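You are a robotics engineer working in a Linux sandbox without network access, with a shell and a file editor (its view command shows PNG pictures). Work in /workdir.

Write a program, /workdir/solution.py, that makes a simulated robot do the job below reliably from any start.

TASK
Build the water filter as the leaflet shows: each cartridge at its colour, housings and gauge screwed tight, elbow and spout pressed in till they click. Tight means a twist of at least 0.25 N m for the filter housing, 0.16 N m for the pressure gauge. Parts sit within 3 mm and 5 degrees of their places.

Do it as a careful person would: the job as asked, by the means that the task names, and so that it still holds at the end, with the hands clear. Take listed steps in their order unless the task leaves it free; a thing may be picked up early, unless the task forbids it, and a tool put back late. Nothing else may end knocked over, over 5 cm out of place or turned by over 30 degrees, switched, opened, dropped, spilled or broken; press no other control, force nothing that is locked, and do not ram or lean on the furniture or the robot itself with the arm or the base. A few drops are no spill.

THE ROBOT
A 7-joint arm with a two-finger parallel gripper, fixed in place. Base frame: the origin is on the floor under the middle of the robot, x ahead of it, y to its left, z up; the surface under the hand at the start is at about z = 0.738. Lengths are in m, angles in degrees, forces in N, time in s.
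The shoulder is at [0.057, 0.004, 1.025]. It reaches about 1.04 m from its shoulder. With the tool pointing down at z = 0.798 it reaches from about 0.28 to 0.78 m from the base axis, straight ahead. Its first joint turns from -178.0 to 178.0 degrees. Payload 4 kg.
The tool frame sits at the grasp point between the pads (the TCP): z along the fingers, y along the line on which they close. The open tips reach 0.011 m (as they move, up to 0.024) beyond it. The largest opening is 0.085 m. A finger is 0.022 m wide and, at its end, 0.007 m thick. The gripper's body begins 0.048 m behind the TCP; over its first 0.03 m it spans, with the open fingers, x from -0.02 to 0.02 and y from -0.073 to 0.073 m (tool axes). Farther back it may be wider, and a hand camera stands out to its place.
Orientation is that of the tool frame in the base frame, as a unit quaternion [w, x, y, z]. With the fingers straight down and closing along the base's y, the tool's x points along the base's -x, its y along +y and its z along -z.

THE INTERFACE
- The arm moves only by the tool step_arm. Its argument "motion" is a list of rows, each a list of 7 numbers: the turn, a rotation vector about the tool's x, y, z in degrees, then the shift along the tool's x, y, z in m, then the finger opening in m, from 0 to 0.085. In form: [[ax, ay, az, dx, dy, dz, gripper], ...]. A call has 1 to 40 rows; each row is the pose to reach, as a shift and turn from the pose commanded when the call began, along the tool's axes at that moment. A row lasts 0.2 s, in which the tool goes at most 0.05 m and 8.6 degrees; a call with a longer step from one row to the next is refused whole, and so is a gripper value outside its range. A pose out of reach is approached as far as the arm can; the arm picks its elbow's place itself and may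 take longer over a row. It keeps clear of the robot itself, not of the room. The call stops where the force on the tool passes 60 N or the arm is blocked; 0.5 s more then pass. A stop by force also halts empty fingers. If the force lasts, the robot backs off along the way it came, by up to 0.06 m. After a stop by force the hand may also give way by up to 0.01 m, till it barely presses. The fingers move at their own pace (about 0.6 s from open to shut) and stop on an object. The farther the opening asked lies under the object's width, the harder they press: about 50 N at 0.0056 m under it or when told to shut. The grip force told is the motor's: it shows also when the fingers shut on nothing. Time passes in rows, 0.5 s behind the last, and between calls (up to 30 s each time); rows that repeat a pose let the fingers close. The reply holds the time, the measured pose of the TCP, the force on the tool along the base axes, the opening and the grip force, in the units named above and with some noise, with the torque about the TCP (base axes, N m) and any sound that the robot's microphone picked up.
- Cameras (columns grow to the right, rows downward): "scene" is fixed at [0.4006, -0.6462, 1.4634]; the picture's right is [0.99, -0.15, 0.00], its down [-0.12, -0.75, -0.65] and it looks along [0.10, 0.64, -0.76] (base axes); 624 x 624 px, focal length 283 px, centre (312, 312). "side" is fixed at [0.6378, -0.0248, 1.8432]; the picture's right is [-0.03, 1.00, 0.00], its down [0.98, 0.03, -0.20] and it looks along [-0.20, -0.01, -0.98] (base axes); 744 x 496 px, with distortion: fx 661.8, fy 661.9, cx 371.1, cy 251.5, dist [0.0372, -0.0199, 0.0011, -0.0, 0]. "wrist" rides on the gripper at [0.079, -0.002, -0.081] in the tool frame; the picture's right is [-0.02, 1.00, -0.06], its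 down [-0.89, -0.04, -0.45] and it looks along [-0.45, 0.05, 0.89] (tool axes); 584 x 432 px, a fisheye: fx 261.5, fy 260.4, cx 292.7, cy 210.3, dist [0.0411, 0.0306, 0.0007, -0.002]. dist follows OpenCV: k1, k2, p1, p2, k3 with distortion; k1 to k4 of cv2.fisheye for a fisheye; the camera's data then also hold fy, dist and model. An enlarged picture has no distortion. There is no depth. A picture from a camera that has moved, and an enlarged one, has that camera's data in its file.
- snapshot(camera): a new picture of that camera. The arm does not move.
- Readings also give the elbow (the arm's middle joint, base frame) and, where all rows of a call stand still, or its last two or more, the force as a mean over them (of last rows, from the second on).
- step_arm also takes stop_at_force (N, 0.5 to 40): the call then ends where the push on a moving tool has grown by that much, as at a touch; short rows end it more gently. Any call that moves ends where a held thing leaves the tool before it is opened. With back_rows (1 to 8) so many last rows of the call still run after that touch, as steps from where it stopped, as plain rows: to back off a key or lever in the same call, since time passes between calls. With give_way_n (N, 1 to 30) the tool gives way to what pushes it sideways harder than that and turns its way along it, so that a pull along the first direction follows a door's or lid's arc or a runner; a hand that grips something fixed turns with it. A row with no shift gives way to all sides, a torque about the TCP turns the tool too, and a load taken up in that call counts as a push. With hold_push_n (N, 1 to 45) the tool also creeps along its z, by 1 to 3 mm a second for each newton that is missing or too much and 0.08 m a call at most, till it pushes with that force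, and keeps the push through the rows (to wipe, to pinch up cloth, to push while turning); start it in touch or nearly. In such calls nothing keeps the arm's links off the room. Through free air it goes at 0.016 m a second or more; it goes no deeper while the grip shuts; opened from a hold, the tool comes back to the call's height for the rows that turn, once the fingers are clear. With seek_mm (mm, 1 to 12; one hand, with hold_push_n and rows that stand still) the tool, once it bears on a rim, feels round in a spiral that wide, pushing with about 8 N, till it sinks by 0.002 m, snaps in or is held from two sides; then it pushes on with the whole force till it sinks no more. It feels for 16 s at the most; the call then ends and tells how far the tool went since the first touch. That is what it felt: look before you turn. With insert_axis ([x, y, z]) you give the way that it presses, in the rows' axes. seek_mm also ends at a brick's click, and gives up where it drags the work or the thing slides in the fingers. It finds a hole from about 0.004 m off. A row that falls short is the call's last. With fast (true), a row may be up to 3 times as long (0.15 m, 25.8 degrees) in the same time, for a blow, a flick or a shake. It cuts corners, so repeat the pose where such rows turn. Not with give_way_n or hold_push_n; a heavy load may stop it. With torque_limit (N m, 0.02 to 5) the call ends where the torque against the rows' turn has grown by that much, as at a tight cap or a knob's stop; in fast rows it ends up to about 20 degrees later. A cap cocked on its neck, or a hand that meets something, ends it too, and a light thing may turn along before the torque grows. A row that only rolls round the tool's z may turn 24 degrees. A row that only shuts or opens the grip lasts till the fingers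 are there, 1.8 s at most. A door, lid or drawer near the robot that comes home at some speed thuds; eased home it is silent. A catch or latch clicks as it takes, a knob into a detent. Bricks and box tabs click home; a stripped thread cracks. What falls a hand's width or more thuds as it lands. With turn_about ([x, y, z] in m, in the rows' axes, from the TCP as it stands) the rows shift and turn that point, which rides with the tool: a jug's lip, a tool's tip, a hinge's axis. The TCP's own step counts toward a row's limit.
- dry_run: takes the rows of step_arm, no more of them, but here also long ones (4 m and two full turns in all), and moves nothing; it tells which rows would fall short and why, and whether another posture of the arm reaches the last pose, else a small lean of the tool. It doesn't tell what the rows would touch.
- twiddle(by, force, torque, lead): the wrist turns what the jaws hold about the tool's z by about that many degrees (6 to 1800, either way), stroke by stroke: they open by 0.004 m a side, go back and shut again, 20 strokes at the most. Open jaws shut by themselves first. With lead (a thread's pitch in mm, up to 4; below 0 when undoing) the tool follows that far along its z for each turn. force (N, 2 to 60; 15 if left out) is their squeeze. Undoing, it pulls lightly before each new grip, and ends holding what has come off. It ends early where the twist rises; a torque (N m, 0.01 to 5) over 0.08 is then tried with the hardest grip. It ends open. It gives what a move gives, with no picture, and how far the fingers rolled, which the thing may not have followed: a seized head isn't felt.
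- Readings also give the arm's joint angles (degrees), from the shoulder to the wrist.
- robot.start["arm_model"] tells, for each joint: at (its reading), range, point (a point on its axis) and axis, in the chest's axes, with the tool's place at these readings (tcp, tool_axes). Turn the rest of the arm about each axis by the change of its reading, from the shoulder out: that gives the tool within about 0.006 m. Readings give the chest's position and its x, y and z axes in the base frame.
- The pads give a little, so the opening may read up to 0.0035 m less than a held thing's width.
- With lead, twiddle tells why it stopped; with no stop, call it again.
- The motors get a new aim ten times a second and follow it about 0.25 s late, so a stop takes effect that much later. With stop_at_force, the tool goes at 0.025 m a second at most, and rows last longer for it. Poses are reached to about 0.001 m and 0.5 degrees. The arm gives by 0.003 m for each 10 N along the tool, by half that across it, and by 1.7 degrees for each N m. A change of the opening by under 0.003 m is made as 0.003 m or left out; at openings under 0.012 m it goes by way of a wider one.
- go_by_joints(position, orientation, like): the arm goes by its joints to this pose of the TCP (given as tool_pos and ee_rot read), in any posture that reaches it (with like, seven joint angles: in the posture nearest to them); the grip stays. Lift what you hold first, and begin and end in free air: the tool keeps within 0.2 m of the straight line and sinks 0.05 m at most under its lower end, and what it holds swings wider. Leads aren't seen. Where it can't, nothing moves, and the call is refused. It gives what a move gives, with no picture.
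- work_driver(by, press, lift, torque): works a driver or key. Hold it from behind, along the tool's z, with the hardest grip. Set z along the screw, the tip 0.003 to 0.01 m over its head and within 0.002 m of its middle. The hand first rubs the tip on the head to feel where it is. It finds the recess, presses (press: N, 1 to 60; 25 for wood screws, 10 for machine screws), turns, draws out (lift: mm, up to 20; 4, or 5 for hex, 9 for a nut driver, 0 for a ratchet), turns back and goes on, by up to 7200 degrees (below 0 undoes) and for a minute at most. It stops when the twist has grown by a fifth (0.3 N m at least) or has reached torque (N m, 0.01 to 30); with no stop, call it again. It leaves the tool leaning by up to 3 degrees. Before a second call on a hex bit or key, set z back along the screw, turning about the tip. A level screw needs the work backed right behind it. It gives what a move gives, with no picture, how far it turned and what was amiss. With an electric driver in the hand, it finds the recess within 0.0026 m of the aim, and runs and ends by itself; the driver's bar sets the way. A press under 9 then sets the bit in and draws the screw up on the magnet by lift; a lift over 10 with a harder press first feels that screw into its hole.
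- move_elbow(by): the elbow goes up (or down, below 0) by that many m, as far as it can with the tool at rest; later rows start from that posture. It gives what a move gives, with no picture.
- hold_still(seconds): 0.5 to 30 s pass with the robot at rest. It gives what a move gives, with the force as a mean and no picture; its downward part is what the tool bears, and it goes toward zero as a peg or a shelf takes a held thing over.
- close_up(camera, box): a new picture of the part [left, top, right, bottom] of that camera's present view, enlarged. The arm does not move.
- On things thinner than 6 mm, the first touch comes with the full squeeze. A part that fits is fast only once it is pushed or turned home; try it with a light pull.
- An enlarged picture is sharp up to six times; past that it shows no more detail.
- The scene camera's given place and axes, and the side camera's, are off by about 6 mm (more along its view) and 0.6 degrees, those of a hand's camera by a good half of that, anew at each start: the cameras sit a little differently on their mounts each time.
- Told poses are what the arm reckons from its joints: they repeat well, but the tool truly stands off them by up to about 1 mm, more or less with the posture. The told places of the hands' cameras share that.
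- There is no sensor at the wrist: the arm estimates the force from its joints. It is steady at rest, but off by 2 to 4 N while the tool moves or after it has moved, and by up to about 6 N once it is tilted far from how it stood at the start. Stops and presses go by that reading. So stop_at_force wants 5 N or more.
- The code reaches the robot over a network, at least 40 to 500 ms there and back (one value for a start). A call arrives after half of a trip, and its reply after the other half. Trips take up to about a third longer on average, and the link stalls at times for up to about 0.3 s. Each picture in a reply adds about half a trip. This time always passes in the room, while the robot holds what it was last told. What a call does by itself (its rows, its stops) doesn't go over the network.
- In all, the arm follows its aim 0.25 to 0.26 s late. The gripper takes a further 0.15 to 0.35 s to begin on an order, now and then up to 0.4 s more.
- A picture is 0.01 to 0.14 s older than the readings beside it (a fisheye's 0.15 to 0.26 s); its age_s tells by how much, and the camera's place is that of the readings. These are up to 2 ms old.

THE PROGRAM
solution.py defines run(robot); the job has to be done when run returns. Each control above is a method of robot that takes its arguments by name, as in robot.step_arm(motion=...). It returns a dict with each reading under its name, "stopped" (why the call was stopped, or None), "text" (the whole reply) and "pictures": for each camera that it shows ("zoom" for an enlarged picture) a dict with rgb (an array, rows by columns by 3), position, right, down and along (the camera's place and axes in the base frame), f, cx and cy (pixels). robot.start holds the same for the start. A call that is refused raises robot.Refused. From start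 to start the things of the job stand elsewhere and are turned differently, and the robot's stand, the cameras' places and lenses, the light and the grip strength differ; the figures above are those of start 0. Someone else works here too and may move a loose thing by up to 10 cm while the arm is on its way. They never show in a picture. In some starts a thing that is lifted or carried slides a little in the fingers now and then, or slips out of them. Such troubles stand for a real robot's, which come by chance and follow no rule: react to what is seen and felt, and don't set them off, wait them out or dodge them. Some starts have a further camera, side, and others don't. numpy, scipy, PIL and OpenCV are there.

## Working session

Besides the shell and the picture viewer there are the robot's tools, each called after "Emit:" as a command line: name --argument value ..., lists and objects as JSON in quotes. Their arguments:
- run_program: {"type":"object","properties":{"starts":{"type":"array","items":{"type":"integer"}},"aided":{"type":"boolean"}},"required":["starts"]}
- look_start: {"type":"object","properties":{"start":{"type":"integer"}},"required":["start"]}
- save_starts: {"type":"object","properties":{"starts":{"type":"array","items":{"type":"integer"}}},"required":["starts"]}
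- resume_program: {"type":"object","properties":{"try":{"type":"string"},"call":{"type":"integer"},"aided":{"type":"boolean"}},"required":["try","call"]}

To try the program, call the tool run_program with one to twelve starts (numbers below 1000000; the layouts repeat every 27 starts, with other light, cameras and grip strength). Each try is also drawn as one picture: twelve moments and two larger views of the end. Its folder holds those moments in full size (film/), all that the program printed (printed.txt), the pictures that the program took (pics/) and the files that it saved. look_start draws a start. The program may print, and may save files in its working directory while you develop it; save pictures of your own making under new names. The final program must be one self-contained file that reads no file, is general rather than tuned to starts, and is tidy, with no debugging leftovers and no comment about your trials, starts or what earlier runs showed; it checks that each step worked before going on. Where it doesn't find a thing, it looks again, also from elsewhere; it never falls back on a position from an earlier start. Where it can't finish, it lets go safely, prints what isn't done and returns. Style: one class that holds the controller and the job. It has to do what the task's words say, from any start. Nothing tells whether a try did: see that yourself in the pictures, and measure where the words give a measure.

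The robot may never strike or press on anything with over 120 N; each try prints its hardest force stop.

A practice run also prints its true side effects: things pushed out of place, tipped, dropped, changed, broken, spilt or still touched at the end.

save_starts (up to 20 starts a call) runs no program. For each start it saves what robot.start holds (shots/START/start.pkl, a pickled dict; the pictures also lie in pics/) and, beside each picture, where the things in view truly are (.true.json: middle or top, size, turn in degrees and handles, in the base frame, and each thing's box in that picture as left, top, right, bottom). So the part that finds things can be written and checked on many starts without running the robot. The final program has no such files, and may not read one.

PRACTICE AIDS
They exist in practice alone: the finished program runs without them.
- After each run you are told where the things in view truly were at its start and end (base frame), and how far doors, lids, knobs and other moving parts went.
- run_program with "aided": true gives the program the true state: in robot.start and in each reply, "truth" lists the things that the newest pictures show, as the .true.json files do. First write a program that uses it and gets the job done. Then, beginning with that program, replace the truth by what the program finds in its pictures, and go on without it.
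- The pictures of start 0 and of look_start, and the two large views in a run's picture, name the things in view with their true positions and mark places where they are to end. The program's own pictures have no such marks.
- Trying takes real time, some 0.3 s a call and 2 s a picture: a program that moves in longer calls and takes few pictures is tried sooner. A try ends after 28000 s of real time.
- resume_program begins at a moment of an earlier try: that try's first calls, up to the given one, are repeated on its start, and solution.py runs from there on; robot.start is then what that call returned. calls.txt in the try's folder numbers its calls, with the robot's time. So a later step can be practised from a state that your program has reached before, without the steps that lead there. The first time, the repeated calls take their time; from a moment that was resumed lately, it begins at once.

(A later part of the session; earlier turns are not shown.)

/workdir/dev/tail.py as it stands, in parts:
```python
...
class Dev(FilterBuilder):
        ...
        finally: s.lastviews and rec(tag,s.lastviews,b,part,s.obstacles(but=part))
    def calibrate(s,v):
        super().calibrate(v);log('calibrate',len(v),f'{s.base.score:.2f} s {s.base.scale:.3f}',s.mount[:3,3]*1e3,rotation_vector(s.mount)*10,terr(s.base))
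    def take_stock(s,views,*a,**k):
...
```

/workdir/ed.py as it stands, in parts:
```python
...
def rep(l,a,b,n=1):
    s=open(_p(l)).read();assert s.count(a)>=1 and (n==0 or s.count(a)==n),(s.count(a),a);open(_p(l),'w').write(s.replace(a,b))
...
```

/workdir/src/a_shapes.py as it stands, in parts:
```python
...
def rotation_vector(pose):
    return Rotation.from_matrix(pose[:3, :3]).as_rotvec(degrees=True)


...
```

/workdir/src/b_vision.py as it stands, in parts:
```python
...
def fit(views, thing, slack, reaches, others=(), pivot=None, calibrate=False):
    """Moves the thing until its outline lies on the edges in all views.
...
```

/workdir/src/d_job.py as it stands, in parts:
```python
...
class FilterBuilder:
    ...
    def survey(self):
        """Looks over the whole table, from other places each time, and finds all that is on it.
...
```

```bash
cd /workdir && cat > /tmp/e.py <<'EOF'
from ed import *
rep('/workdir/dev/tail.py',"""    def calibrate(s,v):
        super().calibrate(v);""","""    def calibrate(s,v,*a):
        super().calibrate(v,*a);""")
EOF
PYTHONPATH=. python /tmp/e.py && ./mk dev 'MAXSET=1;STOP="cartridge";PIN=False' && cat dev/e24.py >> solution.py && tail -12 solution.py; cat src/a_shapes.py
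```

```text
    try: j.build()
    except SystemError as e: print(e)
    except Exception: log(traceback.format_exc());print(traceback.format_exc()[-600:])
    finally: pickle.dump((OV,FITS),open('dev.pkl','wb'));log('end cpu',round(time.process_time()))
MAXSET=99;STOP=None;SKIP=()
MAXSET=1;STOP="cartridge";PIN=False
_fth=FilterBuilder.feel_table_height
def fth(s):
    h=_fth(s);b=[x for x in DEV.truth if x['name']=='filter base']
    log('TOUCH minus vision',h and round((h-s.table)*1e3,2),'minus truth',h and b and round((h+.0298*s.base.scale-b[0]['centre'][2])*1e3,2),b and (b[0]['foot_top_z'],b[0]['size']),round(s.base.scale,4),h)
    return h if PIN else None
Dev.feel_table_height=fth
"""Assembles the three-stage water filter.

Every thing is modelled as a few convex solids. The same solids serve as outlines to find it in the
pictures of the wrist camera and as obstacles when grips and paths are chosen.
"""
from functools import lru_cache, partial
from itertools import islice, permutations, product
from types import SimpleNamespace as Record

import cv2
import numpy as np
from scipy.sparse.csgraph import dijkstra
from scipy.spatial.transform import Rotation

MM = 0.001
X, Y, Z = np.eye(3)
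SHOULDER = np.array([0.06, 0, 1.025])


# ---------------------------------------------------------------------------------------------- poses

def turn(axis, degrees):
    """The 4 x 4 pose that turns about an axis through the origin."""
    pose = np.eye(4)
    pose[:3, :3] = cv2.Rodrigues(np.asarray(axis, float) * np.radians(degrees))[0]
    return pose


def shift(vector):
    pose = np.eye(4)
    pose[:3, 3] = vector
    return pose


def inverse(pose):
    return np.linalg.inv(pose)


def apply(pose, points):
    return np.asarray(points) @ pose[:3, :3].T + pose[:3, 3]


def norm(vectors):
    return np.linalg.norm(vectors, axis=-1)


def unit(vectors):
    return vectors / (norm(vectors)[..., None] + 1e-12)


def angle(a, b):
    return np.degrees(np.arccos(np.clip(unit(a) @ unit(b), -1, 1)))


def heading(vector):
    return np.degrees(np.arctan2(vector[1], vector[0]))


def wrap(degrees):
    return (degrees + 180) % 360 - 180


def rotation_vector(pose):
    return Rotation.from_matrix(pose[:3, :3]).as_rotvec(degrees=True)


def changed(record, **fields):
    return Record(**{**vars(record), **fields})


# ---------------------------------------------------------------------------------------------- shapes

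# Every solid is bounded by planes with these normals; the last is that of the leaflet's page.
FACES = np.array([(turn(Z, a) @ turn(Y, e))[:3, 0] for a in range(0, 360, 15) for e in (-45, 0, 45)]
                 + [Z, -Z, -turn(X, -30)[:3, 1]])
CIRCLE = np.array([turn(Z, a)[:3, 0] for a in np.arange(0, 360, 7.5)])


def lathe(*profile, at=(0, 0)):
    """Corner points of a round solid from its (radius, height) pairs."""
    return np.vstack([radius * CIRCLE + (*at, height) for radius, height in profile])


def box(xs, ys, zs):
    return np.array(list(product(xs, ys, zs)), float)


def rod(start, end, radius, across):
    """Corner points of a cylinder that juts 1 mm past both ends; `across` is any direction square to it."""
    along = unit(np.subtract(end, start))
    rim = radius * CIRCLE[::3, :2] @ [across, np.cross(along, across)]
    return np.vstack([rim + start - along, rim + end + along])


# Nominal sizes in mm. The whole kit is larger or smaller by one factor, which is measured on the base.
BOSSES = [(-100, 35), (0, 35), (100, 35)]
LABELS = [(x, -3, 34.2) for x, _ in BOSSES]
PORTS = {"elbow": (-128, -45.2), "gauge": (-50, -45.2), "spout": (128, -45.2)}
BARE_SPOTS = [(0, -35), (45, -25)]
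PLATE_TOP, PORT_TOP, BLOCK_TOP, REST_TOP = 34, 51, 26, 17
BLOCK_HOLES = [(0, -85), (0, 0), (0, 85)]
NECK = [(0, 0, 57), (0, 0, 129.5), (0, -4.8, 142.6), (0, -17, 151), (0, -29, 153), (0, -45.4, 151.8),
        (0, -54.5, 143.6), (0, -56, 130), (0, -56, 118.5)]

# Each solid has a material; a solid without one is an obstacle whose outline isn't looked for.
SHAPES = {
    "base": [("plate", box((-159.5, 159.5), (-74.8, 74.8), (5.5, 32.2)))]
    + [(None, lathe((24.1, PLATE_TOP), (24.1, 49), (22.4, PORT_TOP), at=at)) for at in BOSSES]
    + [(None, lathe((5.5, PORT_TOP), (4.3, 59.5), at=at)) for at in BOSSES]
    + [("hole", lathe((20.2, PORT_TOP), at=at)) for at in BOSSES]
    + [("label", box((x - 17, x + 17), (y - 4.5, y + 4.5), (z,))) for x, y, z in LABELS]
    + [(material, lathe((11.1, 35.5), (11.1, 51.5), at=at))
       for material, at in zip(("blue", "brass", None), PORTS.values())]
    + [("hole", lathe((radius, PORT_TOP), at=at)) for radius, at in zip((5.4, 5.1, 4.8), PORTS.values())],
    "ring": [("red", lathe((27.5, 0), (28.9, 1), (28.9, 3), (27.5, 4))), ("not red", lathe((24.4, 2)))],
    "cartridge": [("core", lathe((17.3, 0), (18.9, 1.3), (18.9, 98.7), (17.3, 100))),
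                  ("hole", lathe((6.5, 0.7))), ("hole", lathe((6.5, 99.3)))],
    "housing": [("collar", lathe((28.3, 0), (28.3, 18))), (None, lathe((26.8, 18), (26.8, 102))),
                ("blue", lathe((26.8, 102), (26.8, 109.2), (20.8, 115))),
                ("blue", np.vstack([box((-19.5, 19.5), (-5.6, 5.6), (114, 128)),
                                    box((-17.5, 17.5), (-4.6, 4.6), (130,))]))],
    "gauge": [("steel", lathe((18, 22.2), (20.15, 24.2), (20.15, 38.7))), ("rim", lathe((20.15, 38.7))),
              ("dial", lathe((18.3, 38.9))), ("hole", lathe((1.8, 39))), ("back", lathe((18, 22.2))),
              ("brass", lathe((3.6, 0), (4.4, 1), (4.4, 14))), ("brass", lathe((8.5, 12.5), (8.5, 22.2)))],
    "elbow": [("blue", lathe((8.75, 15.5), (8.75, 41.8), (6, 44.6))), ("blue", lathe((4.5, 0), (4.5, 17))),
              ("barb", rod((-6, 0, 34.5), (-31, 0, 34.5), 4.3, Y))],
    "spout": [("chrome", lathe((9, 17), (9, 57), (6, 59))), ("chrome", lathe((4.4, 0), (4.4, 19)))]
    + [("chrome", rod(a, b, 4.45, X)) for a, b in zip(NECK, NECK[1:])],
    "block": [("wood", box((-30, 30), (-115, 115), (0, BLOCK_TOP)))]
    + [("hole", lathe((5.7, BLOCK_TOP), at=at)) for at in BLOCK_HOLES],
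    "rest": [(None, box((-135, 135), (-21, 21), (0, REST_TOP)))],
    "leaflet": [("paper", np.array([(x, y, z) for x in (-210, 210) for y, z in ((-96, 0), (57, 265))], float)),
                (None, np.array([(x, y, z) for x in (-210, 210) for y, z in ((-96, 0), (57, 265), (96, 0))], float))],
}

PARTS = {"ring": 3, "cartridge": 3, "housing": 3, "gauge": 1, "elbow": 1, "spout": 1}
ROUND = ("ring", "cartridge", "housing", "gauge")

# How a material's edge shows: the picture's channel and the sign of the step inward (0 for either).
BLUES = ("blue", "collar", "barb")
EDGES = {**dict.fromkeys(BLUES, ("navy", 1)), "brass": ("blue", -1), "red": ("red", 1), "not red": ("red", -1),
         "hole": ("light", -1), "dial": ("light", 1)}
EDGES_FROM_ABOVE = {**EDGES, **dict.fromkeys(BLUES, ("blue", 1)), "steel": ("light", 1), "back": ("light", 1)}
ANY_EDGE = ("rgb", 0)


def make_shape(solids, scale):
    corners = [points * MM * scale for _, points in solids]
    cloud = np.vstack(corners)
    middle = (cloud.min(0) + cloud.max(0)) / 2
    skin = [np.linspace(*np.split(points[::4 if len(points) > 12 else 1], 2), 6).reshape(-1, 3) for points in corners]
    return Record(materials=[material for material, _ in solids], corners=corners, cloud=cloud, skin=np.vstack(skin),
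                  planes=np.array([(points @ FACES.T).max(0) for points in corners]),
                  middle=middle, half=cloud.max(0) - middle, radius=norm(cloud - middle).max())


@lru_cache(maxsize=None)
def shape_of(kind, scale):
    return make_shape(SHAPES[kind], scale)


def make_thing(kind, pose, scale):
    scale = 1.0 if kind in ("leaflet", "rest") else scale
    tilt = {"ring": 3, "spout": 3, "gauge": 2, "elbow": 1.5, "housing": 0.7}.get(kind, 0.3)
    return Record(kind=kind, pose=pose, scale=scale, shape=shape_of(kind, scale), score=0.0, hint=0.6,
                  slack=(5, 5, 1.5, tilt, tilt, 10))


def middle_of(thing):
    return apply(thing.pose, thing.shape.middle)


def distance_to(thing, points):
    """How far each point lies outside the thing; below zero inside it."""
    heights = apply(inverse(thing.pose), points) @ FACES.T
    return np.min([(heights - planes).max(-1) for planes in thing.shape.planes], axis=0)


def pierce(shape, points, eye, margin):
    """For the lines from points to an eye, how far along each one leaves each solid; -inf where it misses."""
    slope = (unit(eye - points) @ FACES.T + 1e-9).astype(np.float32)[:, None]
    reach = (shape.planes + margin - (points @ FACES.T)[:, None]).astype(np.float32) / slope
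    enters = np.where(slope < 0, reach, -np.inf).max(-1)
    leaves = np.where(slope > 0, reach, np.inf).min(-1)
    return np.where(enters < np.minimum(leaves, norm(eye - points)[:, None]), leaves, -np.inf)


def tip_reach(gap):
    """How far the finger tips stand beyond the TCP at an opening."""
    return np.sqrt(0.05715 ** 2 - (gap / 2 - 0.00585) ** 2) - 0.0335


def finger_solids(gap):
    """Corner points, in the tool frame, of the parts of the gripper that the wrist camera sees."""
    half, tip = gap / 2 / MM, tip_reach(gap) / MM
    joint = box((-13.5, 13.5), (half + 1, half + 31), (tip - 57, tip - 38))
    finger = [box((-11, 11), (half, half + 7.5), (tip - 38, tip)), box((-8, 8), (half, half + 13), (tip - 38, tip - 8)),
              np.vstack([box((-8, 8), (half + 7, half + 13), (tip - 38, tip - 22)), joint]),
              np.vstack([joint, box((-19.5, 19.5), (5, 72), (-95, -72))])]
    palm = [box((-38, 38), (0, 42), (-110, -70)), box((-20, 20), (0, 25), (-70, -54))]
    return [points * (1, side, 1) * MM for points in finger + palm for side in (1, -1)]
```

Emit:
run_program --starts '[1073]' --aided true

```text
start 1073: the program ran to its end; ended at 285 s after 123 calls; force stops 0; side effects: none; picture: runs/049_start1073/film.png
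truly, at the start (base frame, m): filter base middle [0.531, 0.146, 0.773], turned -116.0 degrees; sealing ring middle [0.517, 0.426, 0.76], turned 71.0 degrees; white cartridge middle [0.626, 0.472, 0.793], turned -13.0 degrees; sealing ring middle [0.599, 0.398, 0.76], turned -129.0 degrees; black cartridge middle [0.399, 0.498, 0.793], turned -92.0 degrees; sealing ring middle [0.681, 0.37, 0.76], turned 71.0 degrees; orange cartridge middle [0.379, 0.41, 0.793], turned 5.0 degrees; filter housing middle [0.424, -0.079, 0.771], turned 70.0 degrees; filter housing middle [0.562, -0.091, 0.771], turned 61.0 degrees; filter housing middle [0.7, -0.041, 0.771], turned -175.0 degrees; pressure gauge middle [0.697, -0.335, 0.762], turned -75.0 degrees; inlet elbow middle [0.523, -0.316, 0.75], turned 153.0 degrees; swan-neck spout middle [0.738, -0.23, 0.831], turned 28.0 degrees
truly, at the end (base frame, m): filter base middle [0.531, 0.146, 0.773], turned -116.0 degrees; sealing ring middle [0.517, 0.427, 0.76], turned 71.0 degrees; white cartridge middle [0.626, 0.472, 0.793], turned -13.0 degrees; sealing ring middle [0.599, 0.399, 0.76], turned -128.0 degrees; black cartridge middle [0.399, 0.498, 0.793], turned -92.0 degrees; sealing ring middle [0.682, 0.371, 0.76], turned 71.0 degrees; orange cartridge middle [0.379, 0.41, 0.793], turned 5.0 degrees; filter housing middle [0.424, -0.079, 0.771], turned 70.0 degrees; filter housing middle [0.562, -0.091, 0.771], turned 61.0 degrees; filter housing middle [0.7, -0.041, 0.771], turned -175.0 degrees; pressure gauge middle [0.697, -0.335, 0.762], turned -75.0 degrees; inlet elbow middle [0.523, -0.316, 0.75], turned 153.0 degrees; swan-neck spout middle [0.738, -0.23, 0.831], turned 28.0 degrees; seal rest middle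 [0.599, 0.399, 0.75], turned -109.0 degrees; leaflet middle [0.869, 0.095, 0.875], turned -84.0 degrees; plastic jug middle [0.897, 0.712, 0.816], turned -60.0 degrees
Setback: the fingers met something on their way to the ring
enough
```

```bash
cd /workdir && grep -v '\.go_b' runs/049_start1073/log.txt | cut -c1-260
```

```text
   1.0     .step [  0.0   0.0   0.0  40.4  -4.2 -62.6  85.0]  p [ 419.5    0.0 1148.5] F [1.3 0.8 0.8] Tz 0.01 g 85.3   
   9.7     .step [ 0.0  0.0  0.0  0.0  0.0  0.0 85.0]  p [ 419.9   -0.3 1147.6] F [ 0.6 -0.6 -1.1] Tz 0.0 g 85.3   
  53.7 calibrate 12 0.71 s 1.021 [ 2.3 -0.1 -2.4] [-1.6  2.7 -1.7] err [ 1.8 -0.7 -7.9] tilt 0.0/0 yaw -116.1/-116.0
  53.7 stock 39s leaf:0.59/0.64@[871  91 867]t0 bloc:0.60/0.52@[ 646 -246  747]t0 hous:0.53/0.66@[562 -91 762]t90 hous:0.59/0.63@[701 -43 762]t90 hous:0.47/0.62@[424 -80 762]t90 cart:0.90/0.73@[629 471 786]t0 cart:0.68/0.83@[401 498 785]t0 cart:0.79/0.77@[380 
 125.0 calibrate 16 0.71 s 1.023 [ 2.0 -0.9 -6.9] [-2.4  3.0 -2.4] err [ 2.5 -0.4 -4.0] tilt 0.0/0 yaw -116.1/-116.0
 127.7     .step [0.0 0.0 0.0 0.0 0.0 0.0 0.0]  p [425.0 188.0 946.5] F [-0.3  1.4  0.7] Tz -0.05 g 0.0   
 133.3     .step [-0.0  0.0  0.0 -0.0  0.0 59.0  0.0] {'stop_at_force': 8} p [501.7 161.3 801.1] F [ 0.6 -1.3  0.9] Tz 0.01 g 0.0  STOP stopped in row 11: the force on the tool changed by as much  
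 134.1     .step [ 0.0  0.0 -0.2 -0.3 -0.3 -3.0  0.0]  p [501.7 161.4 804.4] F [1.6 0.2 0.1] Tz -0.05 g 0.0   
 136.0     .step [ 0.0  0.0  0.0 -0.0  0.0  8.0  0.0] {'stop_at_force': 8} p [500.7 161.7 801.0] F [-0.4  0.3  0.4] Tz 0.04 g 0.0  STOP stopped in row 7: the force on the tool changed by as much a 
 136.8     .step [ 0.0  0.0  0.3  0.3  0.6 -3.0  0.0]  p [502.4 161.2 804.0] F [ 0.3 -0.7  0.5] Tz 0.03 g 0.0   
 138.2     .step [  0.0   0.0   0.0   0.0  -0.0 -37.7   0.0]  p [501.3 160.7 842.2] F [ 0.1 -0.3  1.2] Tz -0.02 g 0.0   
 138.2 TOUCH minus vision 4.34 minus truth 0.35 ([0.742, 0.803], [0.326, 0.153, 0.06]) 1.0227 0.7428717682871582
 138.2 calibrate 16 0.71 s 1.023 [ 2.1 -1.0 -6.9] [-2.5  3.0 -2.4] err [ 2.5 -0.4 -3.9] tilt 0.0/0 yaw -116.1/-116.0
 138.2 stock 43s leaf:0.56/0.70@[871  94 871]t0 bloc:0.58/0.52@[ 647 -246  751]t0 hous:0.53/0.69@[563 -92 765]t90 hous:0.58/0.65@[702 -43 766]t90 hous:0.47/0.59@[425 -80 766]t90 cart:0.92/0.72@[629 472 790]t0 cart:0.69/0.82@[401 499 789]t0 cart:0.79/0.75@[381 
 138.2 == next ring
 138.2  plan ring 1 2.5 ((0, 0), 0) 1.1s
 138.2  plan ring 1 2.7 ((0, 0), 0) 0.8s
 138.2  plan ring 1 2.4 ((0, 180), 0) 1.2s
 175.2   #0 exam ring sc 0.84 moved [-0.8 -0.4 -0.0] [ 1.4 -1.5 -3.2] err [ 2.2  0.3 -2.6] tilt 1.6/0
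 175.2  plan ring 4 2.4 ((0, 180), 0) 1.3s
 178.2     .step [ 0.0  0.0  0.0  0.0  0.0  0.0 30.0]  p [473.0 443.6 925.2] F [-0.1  0.9  0.0] Tz 0.03 g 30.0   
 181.2   #2 refit ring sc 0.89 moved [-0.1  0.0 -0.1] [0.0 0.0 0.1] err [ 2.2  0.4 -2.7] tilt 1.6/0
 182.7     .step [ 0.0  0.0 -0.0 -0.0 -0.0  5.1 14.2]  p [498.9 443.7 819.1] F [-0.3  0.7  0.9] Tz 0.03 g 14.0   
 186.1     .step [ 0.0 -0.0  0.0 -0.0 -0.0 42.2 14.2] {'stop_at_force': 8} p [499.8 444.7 782.1] F [ 0.4 -0.9  6.8] Tz 0.17 g 14.0   
 187.7     .step [  0.0  -0.0   0.0   0.0   0.0 -47.2  14.2]  p [498.4 443.5 824.0] F [-0.4  0.8 -1.5] Tz 0.14 g 14.0   
 187.7 SETBACK RuntimeError: the fingers met something on their way to the ring < f mount_next mount_next take reach_for
 192.1     .step [ 0.0  0.0  0.0  0.0  0.0  0.0 85.0]  p [499.2 442.7 923.4] F [1.1 0.6 0.2] Tz -0.05 g 85.3   
 234.0 stock 42s rest:0.60/0.00@[601 398 747]t0 leaf:0.56/0.67@[870  92 874]t1 bloc:0.58/0.59@[ 648 -245  750]t0 hous:0.58/0.71@[703 -43 765]t90 hous:0.58/0.66@[563 -92 766]t90 hous:0.58/0.61@[424 -80 766]t90 cart:0.92/0.72@[629 472 790]t0 cart:0.69/0.79@[401 
 234.0 == next ring
 234.0  plan ring 1 2.5 ((0, 0), 0) 1.2s
 234.0  plan ring 1 2.7 ((0, 0), 0) 0.9s
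 234.0  plan ring 1 2.5 ((0, 0), 0) 1.3s
 272.3   #3 exam ring sc 0.86 moved [-0.2 -0.5  0.4] [-0.0  0.8 -0.6] err [ 3.1 -0.1 -2.8] tilt 0.3/0
 272.3  plan ring 4 2.5 ((0, 0), 0) 1.2s
 275.3     .step [ 0.0  0.0  0.0  0.0  0.0  0.0 30.0]  p [518.7 409.3 910.9] F [-1.0  1.0 -0.2] Tz -0.01 g 30.0   
 278.4   #5 refit ring sc 0.83 moved [-0.5 -0.4 -0.3] [-0.0 -0.1 -0.0] err [ 2.6 -0.5 -3.1] tilt 0.3/0
 279.9     .step [-0.0  0.1  0.0 -0.7  0.1  5.3 14.2]  p [609.6 372.6 818.6] F [ 1.0  1.4 -0.4] Tz 0.08 g 14.0   
 283.3     .step [-0.0  0.0  0.0  0.0  0.0 42.2 14.2] {'stop_at_force': 8} p [610.0 372.9 781.9] F [ 0.5 -0.2  1.4] Tz 0.11 g 14.0  STOP stopped in row 14: the force on the tool changed by as much  
 284.9     .step [  0.1   0.0  -0.2  -0.5  -0.1 -41.7  14.2]  p [609.2 372.2 823.6] F [1.3 1.5 0.5] Tz 0.0 g 14.0   
 284.9 SETBACK RuntimeError: the fingers met something on their way to the ring < f mount_next mount_next take reach_for
 284.9 end cpu 144
```

```bash
cd /workdir && cat src/b_vision.py; cat dev/replay.py
```

```text
# ---------------------------------------------------------------------------------------------- seeing

def project(view, points):
    local = (np.asarray(points) - view.pose[:3, 3]) @ view.pose[:3, :3]
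    if view.fisheye is None:
        plane = local[..., :2] / np.maximum(local[..., 2:], 0.005)
    else:
        off_axis = np.arctan2(norm(local[..., :2]), local[..., 2]).clip(0, 1.6)[..., None]
        plane = unit(local[..., :2]) * off_axis * np.polyval([*view.fisheye[::-1], 1], off_axis ** 2)
    return plane * view.focal + view.centre


def make_view(picture, tool, gap, mount, load=None):
    """A picture of the wrist camera with its corrected pose and a mask of what gripper and load leave free."""
    told = shift(picture["position"])
    told[:3, :3] = np.transpose([picture["right"], picture["down"], picture["along"]])
    view = Record(pose=told @ mount, focal=np.array([picture["f"], picture.get("fy", picture["f"])]),
                  centre=np.array([picture["cx"], picture["cy"]]) - 0.5,
                  fisheye=picture["dist"] if picture.get("model") == "fisheye" else None,
                  colours=cv2.GaussianBlur(picture["rgb"].astype(np.uint16) * 200, (0, 0), 0.8))
    free = np.ones(view.colours.shape[:2], np.uint8)
    rows, columns = np.indices(free.shape)
    if view.fisheye is not None:
        free[np.hypot(columns - view.centre[0], rows - view.centre[1]) > 1.15 * view.focal[0]] = 0
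    for corners in finger_solids(gap) + ([apply(load.pose, points) for points in load.shape.corners] if load else []):
        cv2.fillConvexPoly(free, cv2.convexHull(project(view, apply(tool, corners)).astype(np.int32)), 0)
    view.free = cv2.erode(free, np.ones((9, 9)), borderValue=0)
    return view


def tint(colours, channel):
    """One channel of a view's colours: all three, their lightness, or how red, blue or dark blue they are."""
    rgb = colours.astype(np.float32) / (200 * 255)
    if channel == "rgb":
        return rgb
    red, green, blue = np.moveaxis(rgb, -1, 0)
    if channel == "light":
        return (red + green + blue) / 3
    total = red + green + blue + 0.12
    if channel == "red":
        return 2 * np.minimum(red + blue - 2 * green, 2 * (red - green).clip(0)) / total
    return 2 * (blue - red) / total - (0.2 * np.log(total) if channel == "navy" else 0)


def sample(image, pixels, method=cv2.INTER_LINEAR):
    """The image's values at an array of pixel positions."""
    grid = pixels.astype(np.float32)
    return cv2.remap(image, grid, None, method) if grid.ndim == 3 else cv2.remap(image, grid[None], None, method)[0]


def pixel_size(view, point):
    return norm(point - view.pose[:3, 3]) / view.focal[0]


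def walk_outline(corners, flat, spacing):
    """Evenly spaced points on a solid's outline in a projection `flat`, and the outward normals there."""
    first = cv2.convexHull(flat.astype(np.float32), returnPoints=False)[:, 0]
    second = np.roll(first, -1)
    sides = flat[second] - flat[first]
    marks = np.r_[0, np.cumsum(norm(sides) + 1e-9)]
    count = int(np.clip(marks[-1] / spacing, 6, 200))
    steps = (np.arange(count) + 0.5) * marks[-1] / count
    side = np.searchsorted(marks, steps) - 1
    share = ((steps - marks[side]) / np.diff(marks)[side])[:, None]
    return corners[first[side]] * (1 - share) + corners[second[side]] * share, unit(sides[side, ::-1] * (1, -1))


def outline(thing, flatten, eye, spacing):
    """Points of the thing (own frame) where its outline shows from an eye, their normals and materials."""
    shape, eye = thing.shape, apply(inverse(thing.pose), eye)
    pieces = [(*walk_outline(corners, flatten(apply(thing.pose, corners)), spacing), index)
              for index, corners in enumerate(shape.corners)
              if shape.materials[index] and (np.ptp(corners[:, 2]) or abs(unit(eye - corners[0])[2]) > 0.3)]
    points, normals = (np.vstack([piece[k] for piece in pieces]) for k in (0, 1))
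    owner = np.concatenate([np.full(len(piece[0]), piece[2]) for piece in pieces])[:, None]
    materials = np.array(shape.materials, str)
    leaves = pierce(shape, points, eye, -0.5 * MM)
    tones = np.where(np.isin(materials, BLUES), "blue", materials)
    hides = (leaves > MM) | ((leaves > -0.04) & (tones[owner] == tones))
    shown = ~(hides & (owner != np.arange(len(materials)))).any(1) | (thing.kind == "ring")
    return points[shown], normals[shown], materials[owner[shown, 0]]


def is_hidden(points, eye, things, blue=False):
    """Which points lie behind one of the things, or are blue and lie before a blue piece of one."""
    hidden = np.zeros(len(points), bool)
    for thing in things:
        if (norm(np.cross(middle_of(thing) - points, unit(eye - points))) < thing.shape.radius).any():
            back = inverse(thing.pose)
            leaves = pierce(thing.shape, apply(back, points), apply(back, eye), 0.5 * MM)
            hidden |= (leaves > 3 * MM).any(1)
            hidden |= blue & np.isfinite(leaves[:, np.isin(thing.shape.materials, BLUES)]).any(1)
    return hidden


def match_edges(view, thing, reach, others):
    """Looks for the picture's edges within `reach` (m) of the thing's outline."""
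    eye, size = view.pose[:3, 3], pixel_size(view, middle_of(thing))
    points, normals, materials = outline(thing, lambda world: project(view, world), eye, max(3, 1.5 * MM / size))
    world = apply(thing.pose, points)
    pixels = project(view, world)
    shown = (sample(view.free, pixels) > 0) & ~is_hidden(world, eye, others, np.isin(materials, BLUES))
    if shown.sum() < 6:
        return None
    points, normals, materials, pixels = points[shown], normals[shown], materials[shown], pixels[shown]
    span = min(max(reach / size, 2), 60)
    offsets = np.arange(-np.ceil(span) - 1, np.ceil(span) + 1.1, 0.5)
    steps = np.zeros((len(points), len(offsets) - 2))
    for material in set(materials):
        channel, sign = EDGES.get(material, ANY_EDGE)
        mine = materials == material
        lines = pixels[mine, None] + offsets[:, None] * normals[mine, None]
        profile = tint(sample(view.colours, lines, cv2.INTER_CUBIC), channel)
        fall = profile[:, :-2] - profile[:, 2:]
        steps[mine] = (sign * fall if sign else norm(fall)) * sample(view.free, lines)[:, 1:-1]
    before, here, after, offsets = steps[:, :-2], steps[:, 1:-1], steps[:, 2:], offsets[2:-2]
    peaks = np.where((here >= before) & (here >= after), here, 0).clip(0)
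    best = (np.arange(len(points)), np.argmax(np.sqrt(peaks) * np.exp(-0.5 * (offsets / span) ** 2), 1))
    bend = np.minimum(before[best] - 2 * here[best] + after[best], -1e-6)
    found = offsets[best[1]] + 0.25 * np.clip((before[best] - after[best]) / bend, -2, 2)
    return Record(view=view, points=points, normals=normals, materials=materials, size=size, span=span, offset=found,
                  target=(pixels * normals).sum(1) + found, strength=peaks[best] ** 2 / (peaks[best] ** 2 + 0.015 ** 2))


def agreement(view_matches):
    """From 0 to 1: how much of the outline lies on clear edges, with every material given its say."""
    if not view_matches:
        return 0.0
    hits = np.concatenate([m.strength * np.exp(-0.5 * (m.offset / max(0.6, 0.5 * MM / m.size)) ** 2)
                           for m in view_matches])
    materials = np.concatenate([m.materials for m in view_matches])
    groups = [hits[materials == material] for material in set(materials)]
    weights = [np.sqrt(len(group)) for group in groups]
    return float(np.average([group.mean() for group in groups], weights=weights) * len(hits) / (len(hits) + 5))


def fit(views, thing, slack, reaches, others=(), pivot=None, calibrate=False):
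    """Moves the thing until its outline lies on the edges in all views.

    `slack` is how far it may be off (mm, degrees) along and about the axes of the pose `pivot`, or else the room's
    axes through its middle. `reaches` is how far edges are looked for in each round (mm).
    With `calibrate`, its scale and the camera's seat on the hand are fitted too.
    """
    scale_and_seat = calibrate * np.array([0.04, 4 * MM, 4 * MM, 9 * MM, 0.4, 0.4, 0.4])
    sigma = np.r_[np.multiply(slack[:3], MM), slack[3:], scale_and_seat]
    basis = np.diag(sigma)[sigma > 0]
    pivot = shift(middle_of(thing)) if pivot is None else pivot
    in_pivot = inverse(pivot) @ thing.pose

    def unpack(state):
        values = state @ basis
        return (pivot @ shift(values[:3]) @ turn(values[3:6], 1) @ in_pivot, thing.scale * (1 + values[6]),
                shift(values[7:10]) @ turn(values[10:], 1))

    def match(state, reach):
        pose, scale, mount = unpack(state)
        moved = make_thing(thing.kind, pose, scale) if calibrate else changed(thing, pose=pose)
        pairs = [(view, match_edges(changed(view, pose=view.pose @ mount), moved, reach * MM, others))
                 for view in views]
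        return changed(moved, mount=mount), [changed(m, view=view, points=m.points / scale) for view, m in pairs if m]

    def misfit(state, matches):
        pose, scale, mount = unpack(state)
        return np.concatenate([(project(changed(m.view, pose=m.view.pose @ mount), apply(pose, m.points * scale))
                                * m.normals).sum(1) - m.target for m in matches])

    state, eye = np.zeros(len(basis)), np.eye(len(basis))
    for reach in reaches:
        matches = match(state, reach)[1]
        if not matches:
            break
        trust = np.concatenate([m.strength / max(1.0, 0.6 * MM / m.size) ** 2 * min(1, 30 / len(m.points))
                                for m in matches])
        spans = np.concatenate([np.full(len(m.points), m.span) for m in matches])
        errors = misfit(state, matches)
        slopes = np.array([misfit(state + 0.001 * step, matches) - errors for step in eye]).T / 0.001
        change = np.zeros(len(basis))
        for width in (1, 1, 0.6, 0.6, 0.4, 0.4, 0.4, 0.4):
            weights = trust / (1 + ((errors + slopes @ change) / (width * spans)) ** 2) ** 2
            change = -np.linalg.solve((slopes.T * weights) @ slopes + eye, (slopes.T * weights) @ errors + state)
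        state = state + change
    fitted, matches = match(state, 1.5)
    return changed(fitted, score=agreement(matches), points_in_view=sum(len(m.points) for m in matches))


def make_map(views, low, high, cell):
    """A piece of the table, seen from above; its layers of edges are made when they are asked for."""
    return Record(views=views, low=np.array(low[:2]), cell=cell, layers={},
                  size=(np.ceil(np.subtract(high, low)[:2] / cell / 4) * 4).astype(int))


def edge_layer(chart, height, channel):
    """The edges on which the views agree at one height, as complex numbers that hold their directions."""
    if (height, channel) not in chart.layers:
        xs, ys = np.meshgrid(*[low + (np.arange(0, size, 4) + 1.5) * chart.cell
                               for low, size in zip(chart.low, chart.size)])
        points = np.dstack([xs, ys, np.full_like(xs, height)])
        edges, weights = 0, 0.02
        for view in chart.views:
            pixels = cv2.resize(project(view, points).astype(np.float32), None, fx=4, fy=4)
            steep = cv2.resize(unit(view.pose[:3, 3] - points)[..., 2].astype(np.float32), None, fx=4, fy=4)
            weight = cv2.erode(sample(view.free, pixels), np.ones((3, 3))) * steep ** 6
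            blur = 0.35 * chart.cell / pixel_size(view, points.mean((0, 1)))
            flat = tint(sample(cv2.GaussianBlur(view.colours.astype(np.float32), (0, 0), blur), pixels), channel)
            slope = (cv2.Sobel(flat, -1, 1, 0) + 1j * cv2.Sobel(flat, -1, 0, 1)) / 8
            if channel == "rgb":
                slope = (slope ** 2).sum(2)
                edges = edges + weight * slope / (abs(slope) + 0.04 ** 2)
            else:
                edges = edges - weight * slope / np.hypot(abs(slope), 0.05)
            weights = weights + weight
        chart.layers[height, channel] = (edges / weights).astype(np.complex64)
    return chart.layers[height, channel]


def propose(chart, thing, count, others=()):
    """Slides and turns the thing's outline from above over the map; gives it at the places that match best."""
    middle = middle_of(thing) * (1, 1, 0)
    thing = changed(thing, pose=shift(-middle) @ thing.pose)
    spacing = max(2, thing.shape.radius / chart.cell / 10)
    points, normals, materials = outline(thing, lambda world: world[:, :2] / (50 - world[:, 2:]) * 50 / chart.cell,
                                         50 * Z, spacing)
    points = apply(thing.pose, points)
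    spots, normals = points[:, :2] @ (1, 1j) / chart.cell, normals @ (1, 1j)
    border = int(abs(spots).max()) + 2
    keys = [(round(z / chart.cell / 2) * chart.cell * 2, EDGES_FROM_ABOVE.get(material, ANY_EDGE)[0])
            for z, material in zip(points[:, 2], materials)]
    layers = {key: np.pad(edge_layer(chart, *key), border) for key in set(keys)}
    layers = {key: (layer.real.copy(), layer.imag.copy()) for key, layer in layers.items()}
    signs = np.array([EDGES_FROM_ABOVE.get(material, ANY_EDGE)[1] for material in materials])
    shares = np.array([np.sum(materials == material) ** -0.5 for material in materials])
    width, height = chart.size
    best, best_yaw = np.zeros((2, height, width), np.float32)
    is_round = thing.kind in ROUND and abs(thing.pose[2, 2]) > 0.99
    for yaw in np.linspace(0, 360, 1 if is_round else int(2.5 * border), endpoint=False):
        spin = np.exp(1j * np.radians(yaw))
        wanted = np.where(signs, signs * normals * spin, (normals * spin) ** 2) * shares / shares.sum()
        total = np.zeros((height, width), np.float32)
        for key, spot, direction in zip(keys, np.round(spots * spin) + border * (1 + 1j), wanted):
            window = np.s_[int(spot.imag):int(spot.imag) + height, int(spot.real):int(spot.real) + width]
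            cv2.scaleAdd(layers[key][0][window], direction.real, total, total)
            cv2.scaleAdd(layers[key][1][window], direction.imag, total, total)
        best_yaw[total > best] = yaw
        best = np.maximum(best, total)
    rows, columns = np.nonzero((best == cv2.dilate(best, np.ones((5, 5)))) & (best > 0.1))
    peaks = (changed(thing, hint=float(score), pose=shift([*(chart.low + chart.cell * np.array([column, row])), 0])
                     @ turn(Z, best_yaw[row, column]) @ thing.pose)
             for score, row, column in sorted(zip(best[rows, columns], rows, columns), reverse=True))
    return list(islice((peak for peak in peaks if is_possible(peak, others)), count))


def is_possible(thing, others):
    """Whether the thing is within the work area and not inside another one."""
    offset = (middle_of(thing) - SHOULDER)[:2]
    if thing.kind == "leaflet" and angle(thing.pose[:2, 1], offset) > 70:
        return False
    if thing.kind == "ring":
        cores = apply(thing.pose, thing.shape.middle + 0.0265 * thing.scale * CIRCLE[::6])
    else:
        cores = apply(thing.pose, [corners.mean(0) for corners in thing.shape.corners] + [thing.shape.middle])
    depths = -distance_to(thing, cores)
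    return 0.2 < norm(offset) < 1.05 and not any(
        np.mean(distance_to(other, cores) < depths / 2) > 0.3 or distance_to(thing, middle_of(other)) < 0
        for other in others if other.kind != "ring" or thing.kind == "ring")


def visibility(view, thing, others):
    """The share of a thing that neither the gripper nor other things hide in a view."""
    points = apply(thing.pose, thing.shape.skin[::5])
    return np.mean(sample(view.free, project(view, points)) * ~is_hidden(points, view.pose[:3, 3], others))


def best_views(views, thing, others, count=4):
    """The views that show the thing most fully and from nearest by."""
    middle = middle_of(thing)
    return sorted(views, key=lambda view: -visibility(view, thing, others) ** 2 / pixel_size(view, middle))[:count]


def resting(kind, attitude, floor, scale):
    """The thing as it lies in an attitude on a level surface."""
    lowest = apply(attitude, make_thing(kind, attitude, scale).shape.cloud)[:, 2].min()
    return make_thing(kind, shift((floor - lowest) * Z) @ attitude, scale)


def attitudes(kind):
    """The ways in which a thing can lie on a level surface."""
    upright, lying, inverted = np.eye(4), turn(Y, 90), turn(Y, 180)
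    return {"cartridge": [upright, lying], "housing": [upright, lying @ turn(Z, 45)],
            "gauge": [upright, lying, turn(Y, 56), inverted],
            "elbow": [turn(X, 90 * side) @ turn(Z, 9 * side) for side in (1, -1)],
            "spout": [turn(Y, 92.5 * side) for side in (1, -1)]}.get(kind, [upright])


def odd_attitudes(kind):
    """Attitudes all round, for a thing that leans on another."""
    if kind in ROUND:
        return [turn(Y, tilt) for tilt in range(0, 91 if kind in ("ring", "cartridge") else 181, 15)]
    if kind == "spout":
        return [turn(Y, tilt) @ turn(Z, spin) for tilt in range(56, 129, 12) for spin in (0, 25, -25, 180, 155, 205)]
    return [turn(Y, tilt) @ turn(Z, spin) for tilt in range(30, 151, 20) for spin in range(0, 360, 30)]


def settle(views, guesses, others):
    """Fits each guess in the views that show it best; gives the distinct results, the most credible first."""
    fitted = []
    for guess in guesses:
        chosen = best_views(views, guess, others)
        for spin in (0, 45, 90, 135) if guess.kind == "housing" else (0,):
            thing = fit(chosen, changed(guess, pose=guess.pose @ turn(Z, spin)), guess.slack, (7, 5, 3, 2, 1.5), others)
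            thing.score *= min(1, np.mean([visibility(view, thing, others) for view in chosen[:2]]) / 0.25)
            fitted.append(thing)
    return distinct(sorted(fitted, key=doubt))


def doubt(thing):
    return -thing.score * np.sqrt(thing.hint)


def distinct(things):
    """Leaves out the things that overlap one before them."""
    kept = []
    for thing in things:
        if is_possible(thing, kept) and all(norm(middle_of(thing) - middle_of(other)) > 0.03 for other in kept):
            kept.append(thing)
    return kept


def colour_at(views, points):
    """How blue and how light the pictures are at these points."""
    def in_view(view):
        colours = sample(view.colours, project(view, points))
        return 2 * np.median(tint(colours, "blue")), np.log(np.median(tint(colours, "light")) + 0.02)
    return np.median([in_view(view) for view in views], axis=0)


def colour_of(views, cartridge):
    """A cartridge's colour where it faces up, and so is lit as the labels on the base are."""
    axis = cartridge.pose[:3, 2]
    if abs(axis[2]) > 0.7:
        patch = 50 * np.sign(axis[2]) * axis + 12.5 * CIRCLE @ cartridge.pose[:3, :3].T
    else:
        patch = np.outer(np.linspace(-40, 40), axis) + 18.9 * unit(Z - axis[2] * axis)
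    return colour_at(views, middle_of(cartridge) + patch * MM * cartridge.scale)
# exact replay of a run's first survey on its recorded pictures
exec(open('/workdir/dev/col_lib.py').read())
class Replay(FilterBuilder):
    def __init__(s,run,camera=None):
        n=run.split('start')[1];d=raw(f'/workdir/runs/{run}/pics/000_wrist.png');s.P=pics(run);s.k=0;s.all=[]
        if os.path.exists(f'/workdir/shots/{n}/start.pkl'): start=pickle.load(open(f'/workdir/shots/{n}/start.pkl','rb'))
        else:
            eye=shift((*SHOULDER[:2],.738+.45))@turn(Z,40)@shift(.55*X)@turn(Y,-15)@turn(X,180);cam=inverse(eye)@told(raw(s.P[0]));cam[:3,3]=(.08,0,-.081)
            T=told(d)@inverse(cam);start={'pictures':{'wrist':d},'finger_gap':.085,'tool_pos':T[:3,3],'ee_rot':np.roll(Rotation.from_matrix(T[:3,:3]).as_quat(),1)}
        super().__init__(Record(start=start,Refused=KeyError))
    def set_fingers(s,o): pass
    def travel(s,g): pass
    def picture(s,points=None,of_load=False):
        p=s.P[s.k];s.k+=1;assert ('zoom' in p)==(points is not None),p
        v=mkview(p,s.camera,s.mount);v.raw=raw(p);s.all.append(v);return v
```

```bash
cd /workdir && cat dev/col_lib.py; ls runs/049_start1073/pics | head -60; cat py; nproc
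```

```text
src=open('/workdir/dev/col_data.py').read().split("if __name__")[0];exec(src)
def loadrun(run):
    d=pickle.load(open(f'/workdir/dev/col/{run}.pkl','rb'));mk=lambda p:changed(mkview(p,d['camera'],d['mount']),path=p)
    th=lambda t:changed(make_thing(*t[:3]),score=t[3])
    r=Record(run=run,wide=[mk(p) for p in d['wide']],near=[mk(p) for p in d['near']],close=[[mk(p) for p in L] for L in d['close']],base=th(d['base']),things=[th(t) for t in d['things']],table=d['table'])
    r.C=[t for t in r.things if t.kind=='cartridge'];r.others=lambda c:[t for t in [r.base]+r.things if t is not c]
    return r
RUNS=sorted(f[:-4] for f in os.listdir('/workdir/dev/col'))
000_scene.json
000_scene.png
000_side.json
000_side.png
000_wrist.json
000_wrist.png
007_wrist.json
007_wrist.png
011_wrist.json
011_wrist.png
014_wrist.json
014_wrist.png
018_wrist.json
018_wrist.png
021_wrist.json
021_wrist.png
025_wrist.json
025_wrist.png
028_wrist.json
028_wrist.png
032_wrist.json
032_wrist.png
035_wrist.json
035_wrist.png
039_wrist.json
039_wrist.png
042_wrist.json
042_wrist.png
046_wrist.json
046_wrist.png
050_zoom.json
050_zoom.png
054_zoom.json
054_zoom.png
058_zoom.json
058_zoom.png
062_zoom.json
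062_zoom.png
075_zoom.json
075_zoom.png
078_zoom.json
078_zoom.png
083_zoom.json
083_zoom.png
093_wrist.json
093_wrist.png
096_wrist.json
096_wrist.png
100_wrist.json
100_wrist.png
103_wrist.json
103_wrist.png
106_wrist.json
106_wrist.png
110_wrist.json
110_wrist.png
113_wrist.json
113_wrist.png
116_wrist.json
116_wrist.png
#!/bin/bash
rm -f /tmp/a.png /tmp/b.png
OPENBLAS_NUM_THREADS=1 OMP_NUM_THREADS=1 PYTHONPATH=$PYTHONPATH:/workdir exec python "$@"
2
```

```bash
cd /workdir && ./mk && cat dev/col_data.py | head -30; cat > /tmp/t.py <<'EOF'
exec(open('/workdir/dev/replay.py').read())
np.set_printoptions(precision=2,suppress=True,linewidth=200)
run='049_start1073'
class R(Replay):
    def take_stock(s,v): s.table_area=1
    def feel_table_height(s): return s.pin
    def calibrate(s,v,*a):
        super().calibrate(v,*a);s.v=v
        print('cal',len(v),f'{s.base.score:.3f} s {s.base.scale:.4f}',s.mount[:3,3]*1e3,rotation_vector(s.mount),s.base.pose[:3,3]*1e3,rotation_vector(s.base.pose)[:2])
        print('   per view',np.array([fit([w],s.base,(1,1,1,1,1,1),()).score for w in v]))
for pin in (None,.7421,.7410):
    r=R(run);r.pin=pin;r.surveys=0
    r.table=.738
    try: r.survey()
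    except AssertionError as e: pass
    if pin:
        for k in range(3): r.calibrate(r.v,pin)
    print()
EOF
./py /tmp/t.py
```

```text
# replays the first survey of each run; saves base, mount, cartridges and which close-ups show them
exec(open('/workdir/dev/wd.py').read())
import json,os,sys
from multiprocessing import Pool
def pics(run):
    P=sorted(glob.glob(f'/workdir/runs/{run}/pics/*.png'),key=lambda p:int(p.split('/')[-1].split('_')[0]))
    return [p for p in P if '/000_' not in p]
def raw(p):
    d=json.load(open(p[:-4]+'.json'));d['rgb']=cv2.imread(p)[...,::-1].copy();return d
def told(d):
    t=shift(d['position']);t[:3,:3]=np.transpose([d['right'],d['down'],d['along']]);return t
def mkview(p,camera,mount,gap=.085):
    d=raw(p);return make_view(d,told(d)@inverse(camera),gap,mount)
def one(run):
  try:
    if os.path.exists(f'/workdir/dev/col/{run}.pkl'): return
    P=pics(run);wide=[]
    while 'wrist' in P[len(wide)]: wide.append(P[len(wide)])
    j=W(4);j.base=None;j.things=[];j.table=.738;j.mount=np.eye(4);j.table_area=None
    for s in j.seats: s.part=None
    V=[mkview(p,j.camera,j.mount) for p in wide]
    chart=make_map(V,(0.1,-0.6),(1.0,0.8),0.006)
    models=[make_thing("base",shift(j.table*Z),s) for s in (0.92,0.95,0.98,1.01,1.04,1.07)]
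    G=sorted([g for m in models for g in propose(chart,m,2)],key=lambda g:-g.hint)[:5]
    j.base=max((fit(best_views(V,g,[],4),g,(10,10,8,.3,.3,5),(12,8,6,4,3,2),calibrate=True) for g in G),key=lambda b:b.score)
    j.calibrate(V)
    near=[]
    for p in P[len(wide):len(wide)+5]:
        v=mkview(p,j.camera,j.mount);q=project(v,apply(j.base.pose,j.base.shape.cloud))
        if 'zoom' in p and norm(q.mean(0)-292)<90 and np.ptp(q,axis=0).max()<700: near.append(p)
cal 12 0.675 s 1.0203 [ 2.37  0.31 -1.45] [-0.14  0.28 -0.15] [532.39 144.87 734.27] [0.04 0.03]
   per view [0.68 0.71 0.51 0.42 0.46 0.66 0.54 0.55 0.63 0.78 0.75 0.7 ]
cal 16 0.690 s 1.0223 [ 2.11 -0.97 -6.85] [-0.24  0.29 -0.24] [533.46 145.63 738.57] [0.03 0.04]
   per view [0.61 0.77 0.78 0.72 0.68 0.7  0.51 0.39 0.45 0.6  0.57 0.52 0.61 0.73 0.74 0.67]
cal 16 0.689 s 1.0220 [ 2.12 -1.09 -6.8 ] [-0.26  0.29 -0.24] [533.45 145.63 738.59] [0.03 0.05]
   per view [0.6  0.76 0.78 0.73 0.66 0.7  0.51 0.38 0.46 0.6  0.57 0.51 0.61 0.73 0.74 0.67]

cal 12 0.675 s 1.0203 [ 2.37  0.31 -1.45] [-0.14  0.28 -0.15] [532.39 144.87 734.27] [0.04 0.03]
   per view [0.68 0.71 0.51 0.42 0.46 0.66 0.54 0.55 0.63 0.78 0.75 0.7 ]
cal 16 0.690 s 1.0223 [ 2.11 -0.97 -6.85] [-0.24  0.29 -0.24] [533.46 145.63 738.57] [0.03 0.04]
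   per view [0.61 0.77 0.78 0.72 0.68 0.7  0.51 0.39 0.45 0.6  0.57 0.52 0.61 0.73 0.74 0.67]
cal 16 0.579 s 1.0206 [ 2.16 -0.05 -9.63] [-0.27  0.3  -0.25] [533.07 145.58 742.1 ] [0.05 0.06]
   per view [0.2  0.78 0.8  0.23 0.67 0.71 0.51 0.36 0.44 0.59 0.56 0.5  0.6  0.73 0.73 0.66]
cal 16 0.580 s 1.0207 [ 2.17  0.01 -9.65] [-0.27  0.29 -0.25] [533.07 145.57 742.1 ] [0.06 0.08]
   per view [0.2  0.78 0.79 0.23 0.66 0.7  0.52 0.38 0.44 0.58 0.57 0.5  0.6  0.73 0.74 0.67]
cal 16 0.579 s 1.0208 [ 2.13  0.02 -9.67] [-0.27  0.3  -0.25] [533.07 145.57 742.1 ] [0.08 0.1 ]
   per view [0.2  0.78 0.79 0.22 0.68 0.71 0.51 0.37 0.44 0.58 0.56 0.52 0.61 0.73 0.74 0.67]
cal 16 0.580 s 1.0208 [ 2.12  0.05 -9.67] [-0.26  0.3  -0.25] [533.07 145.56 742.1 ] [0.09 0.12]
   per view [0.21 0.78 0.79 0.22 0.67 0.7  0.5  0.37 0.44 0.58 0.57 0.5  0.61 0.73 0.74 0.67]

cal 12 0.675 s 1.0203 [ 2.37  0.31 -1.45] [-0.14  0.28 -0.15] [532.39 144.87 734.27] [0.04 0.03]
   per view [0.68 0.71 0.51 0.42 0.46 0.66 0.54 0.55 0.63 0.78 0.75 0.7 ]
cal 16 0.690 s 1.0223 [ 2.11 -0.97 -6.85] [-0.24  0.29 -0.24] [533.46 145.63 738.57] [0.03 0.04]
   per view [0.61 0.77 0.78 0.72 0.68 0.7  0.51 0.39 0.45 0.6  0.57 0.52 0.61 0.73 0.74 0.67]
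cal 16 0.611 s 1.0211 [ 2.11 -0.22 -8.69] [-0.25  0.29 -0.25] [533.19 145.6  741.  ] [0.04 0.05]
   per view [0.34 0.78 0.78 0.35 0.67 0.7  0.51 0.38 0.45 0.59 0.57 0.5  0.61 0.73 0.74 0.68]
cal 16 0.611 s 1.0212 [ 2.06 -0.16 -8.73] [-0.24  0.3  -0.25] [533.2  145.59 741.  ] [0.04 0.07]
   per view [0.35 0.78 0.78 0.34 0.67 0.7  0.51 0.38 0.45 0.59 0.58 0.51 0.61 0.73 0.74 0.67]
cal 16 0.611 s 1.0213 [ 2.06 -0.15 -8.74] [-0.24  0.3  -0.25] [533.2 145.6 741. ] [0.05 0.09]
   per view [0.34 0.78 0.78 0.33 0.67 0.7  0.51 0.37 0.44 0.59 0.57 0.52 0.61 0.73 0.74 0.67]
cal 16 0.611 s 1.0212 [ 2.04 -0.15 -8.72] [-0.24  0.3  -0.25] [533.19 145.59 741.  ] [0.05 0.1 ]
   per view [0.35 0.78 0.78 0.33 0.67 0.7  0.51 0.37 0.44 0.59 0.56 0.51 0.6  0.73 0.75 0.67]
```

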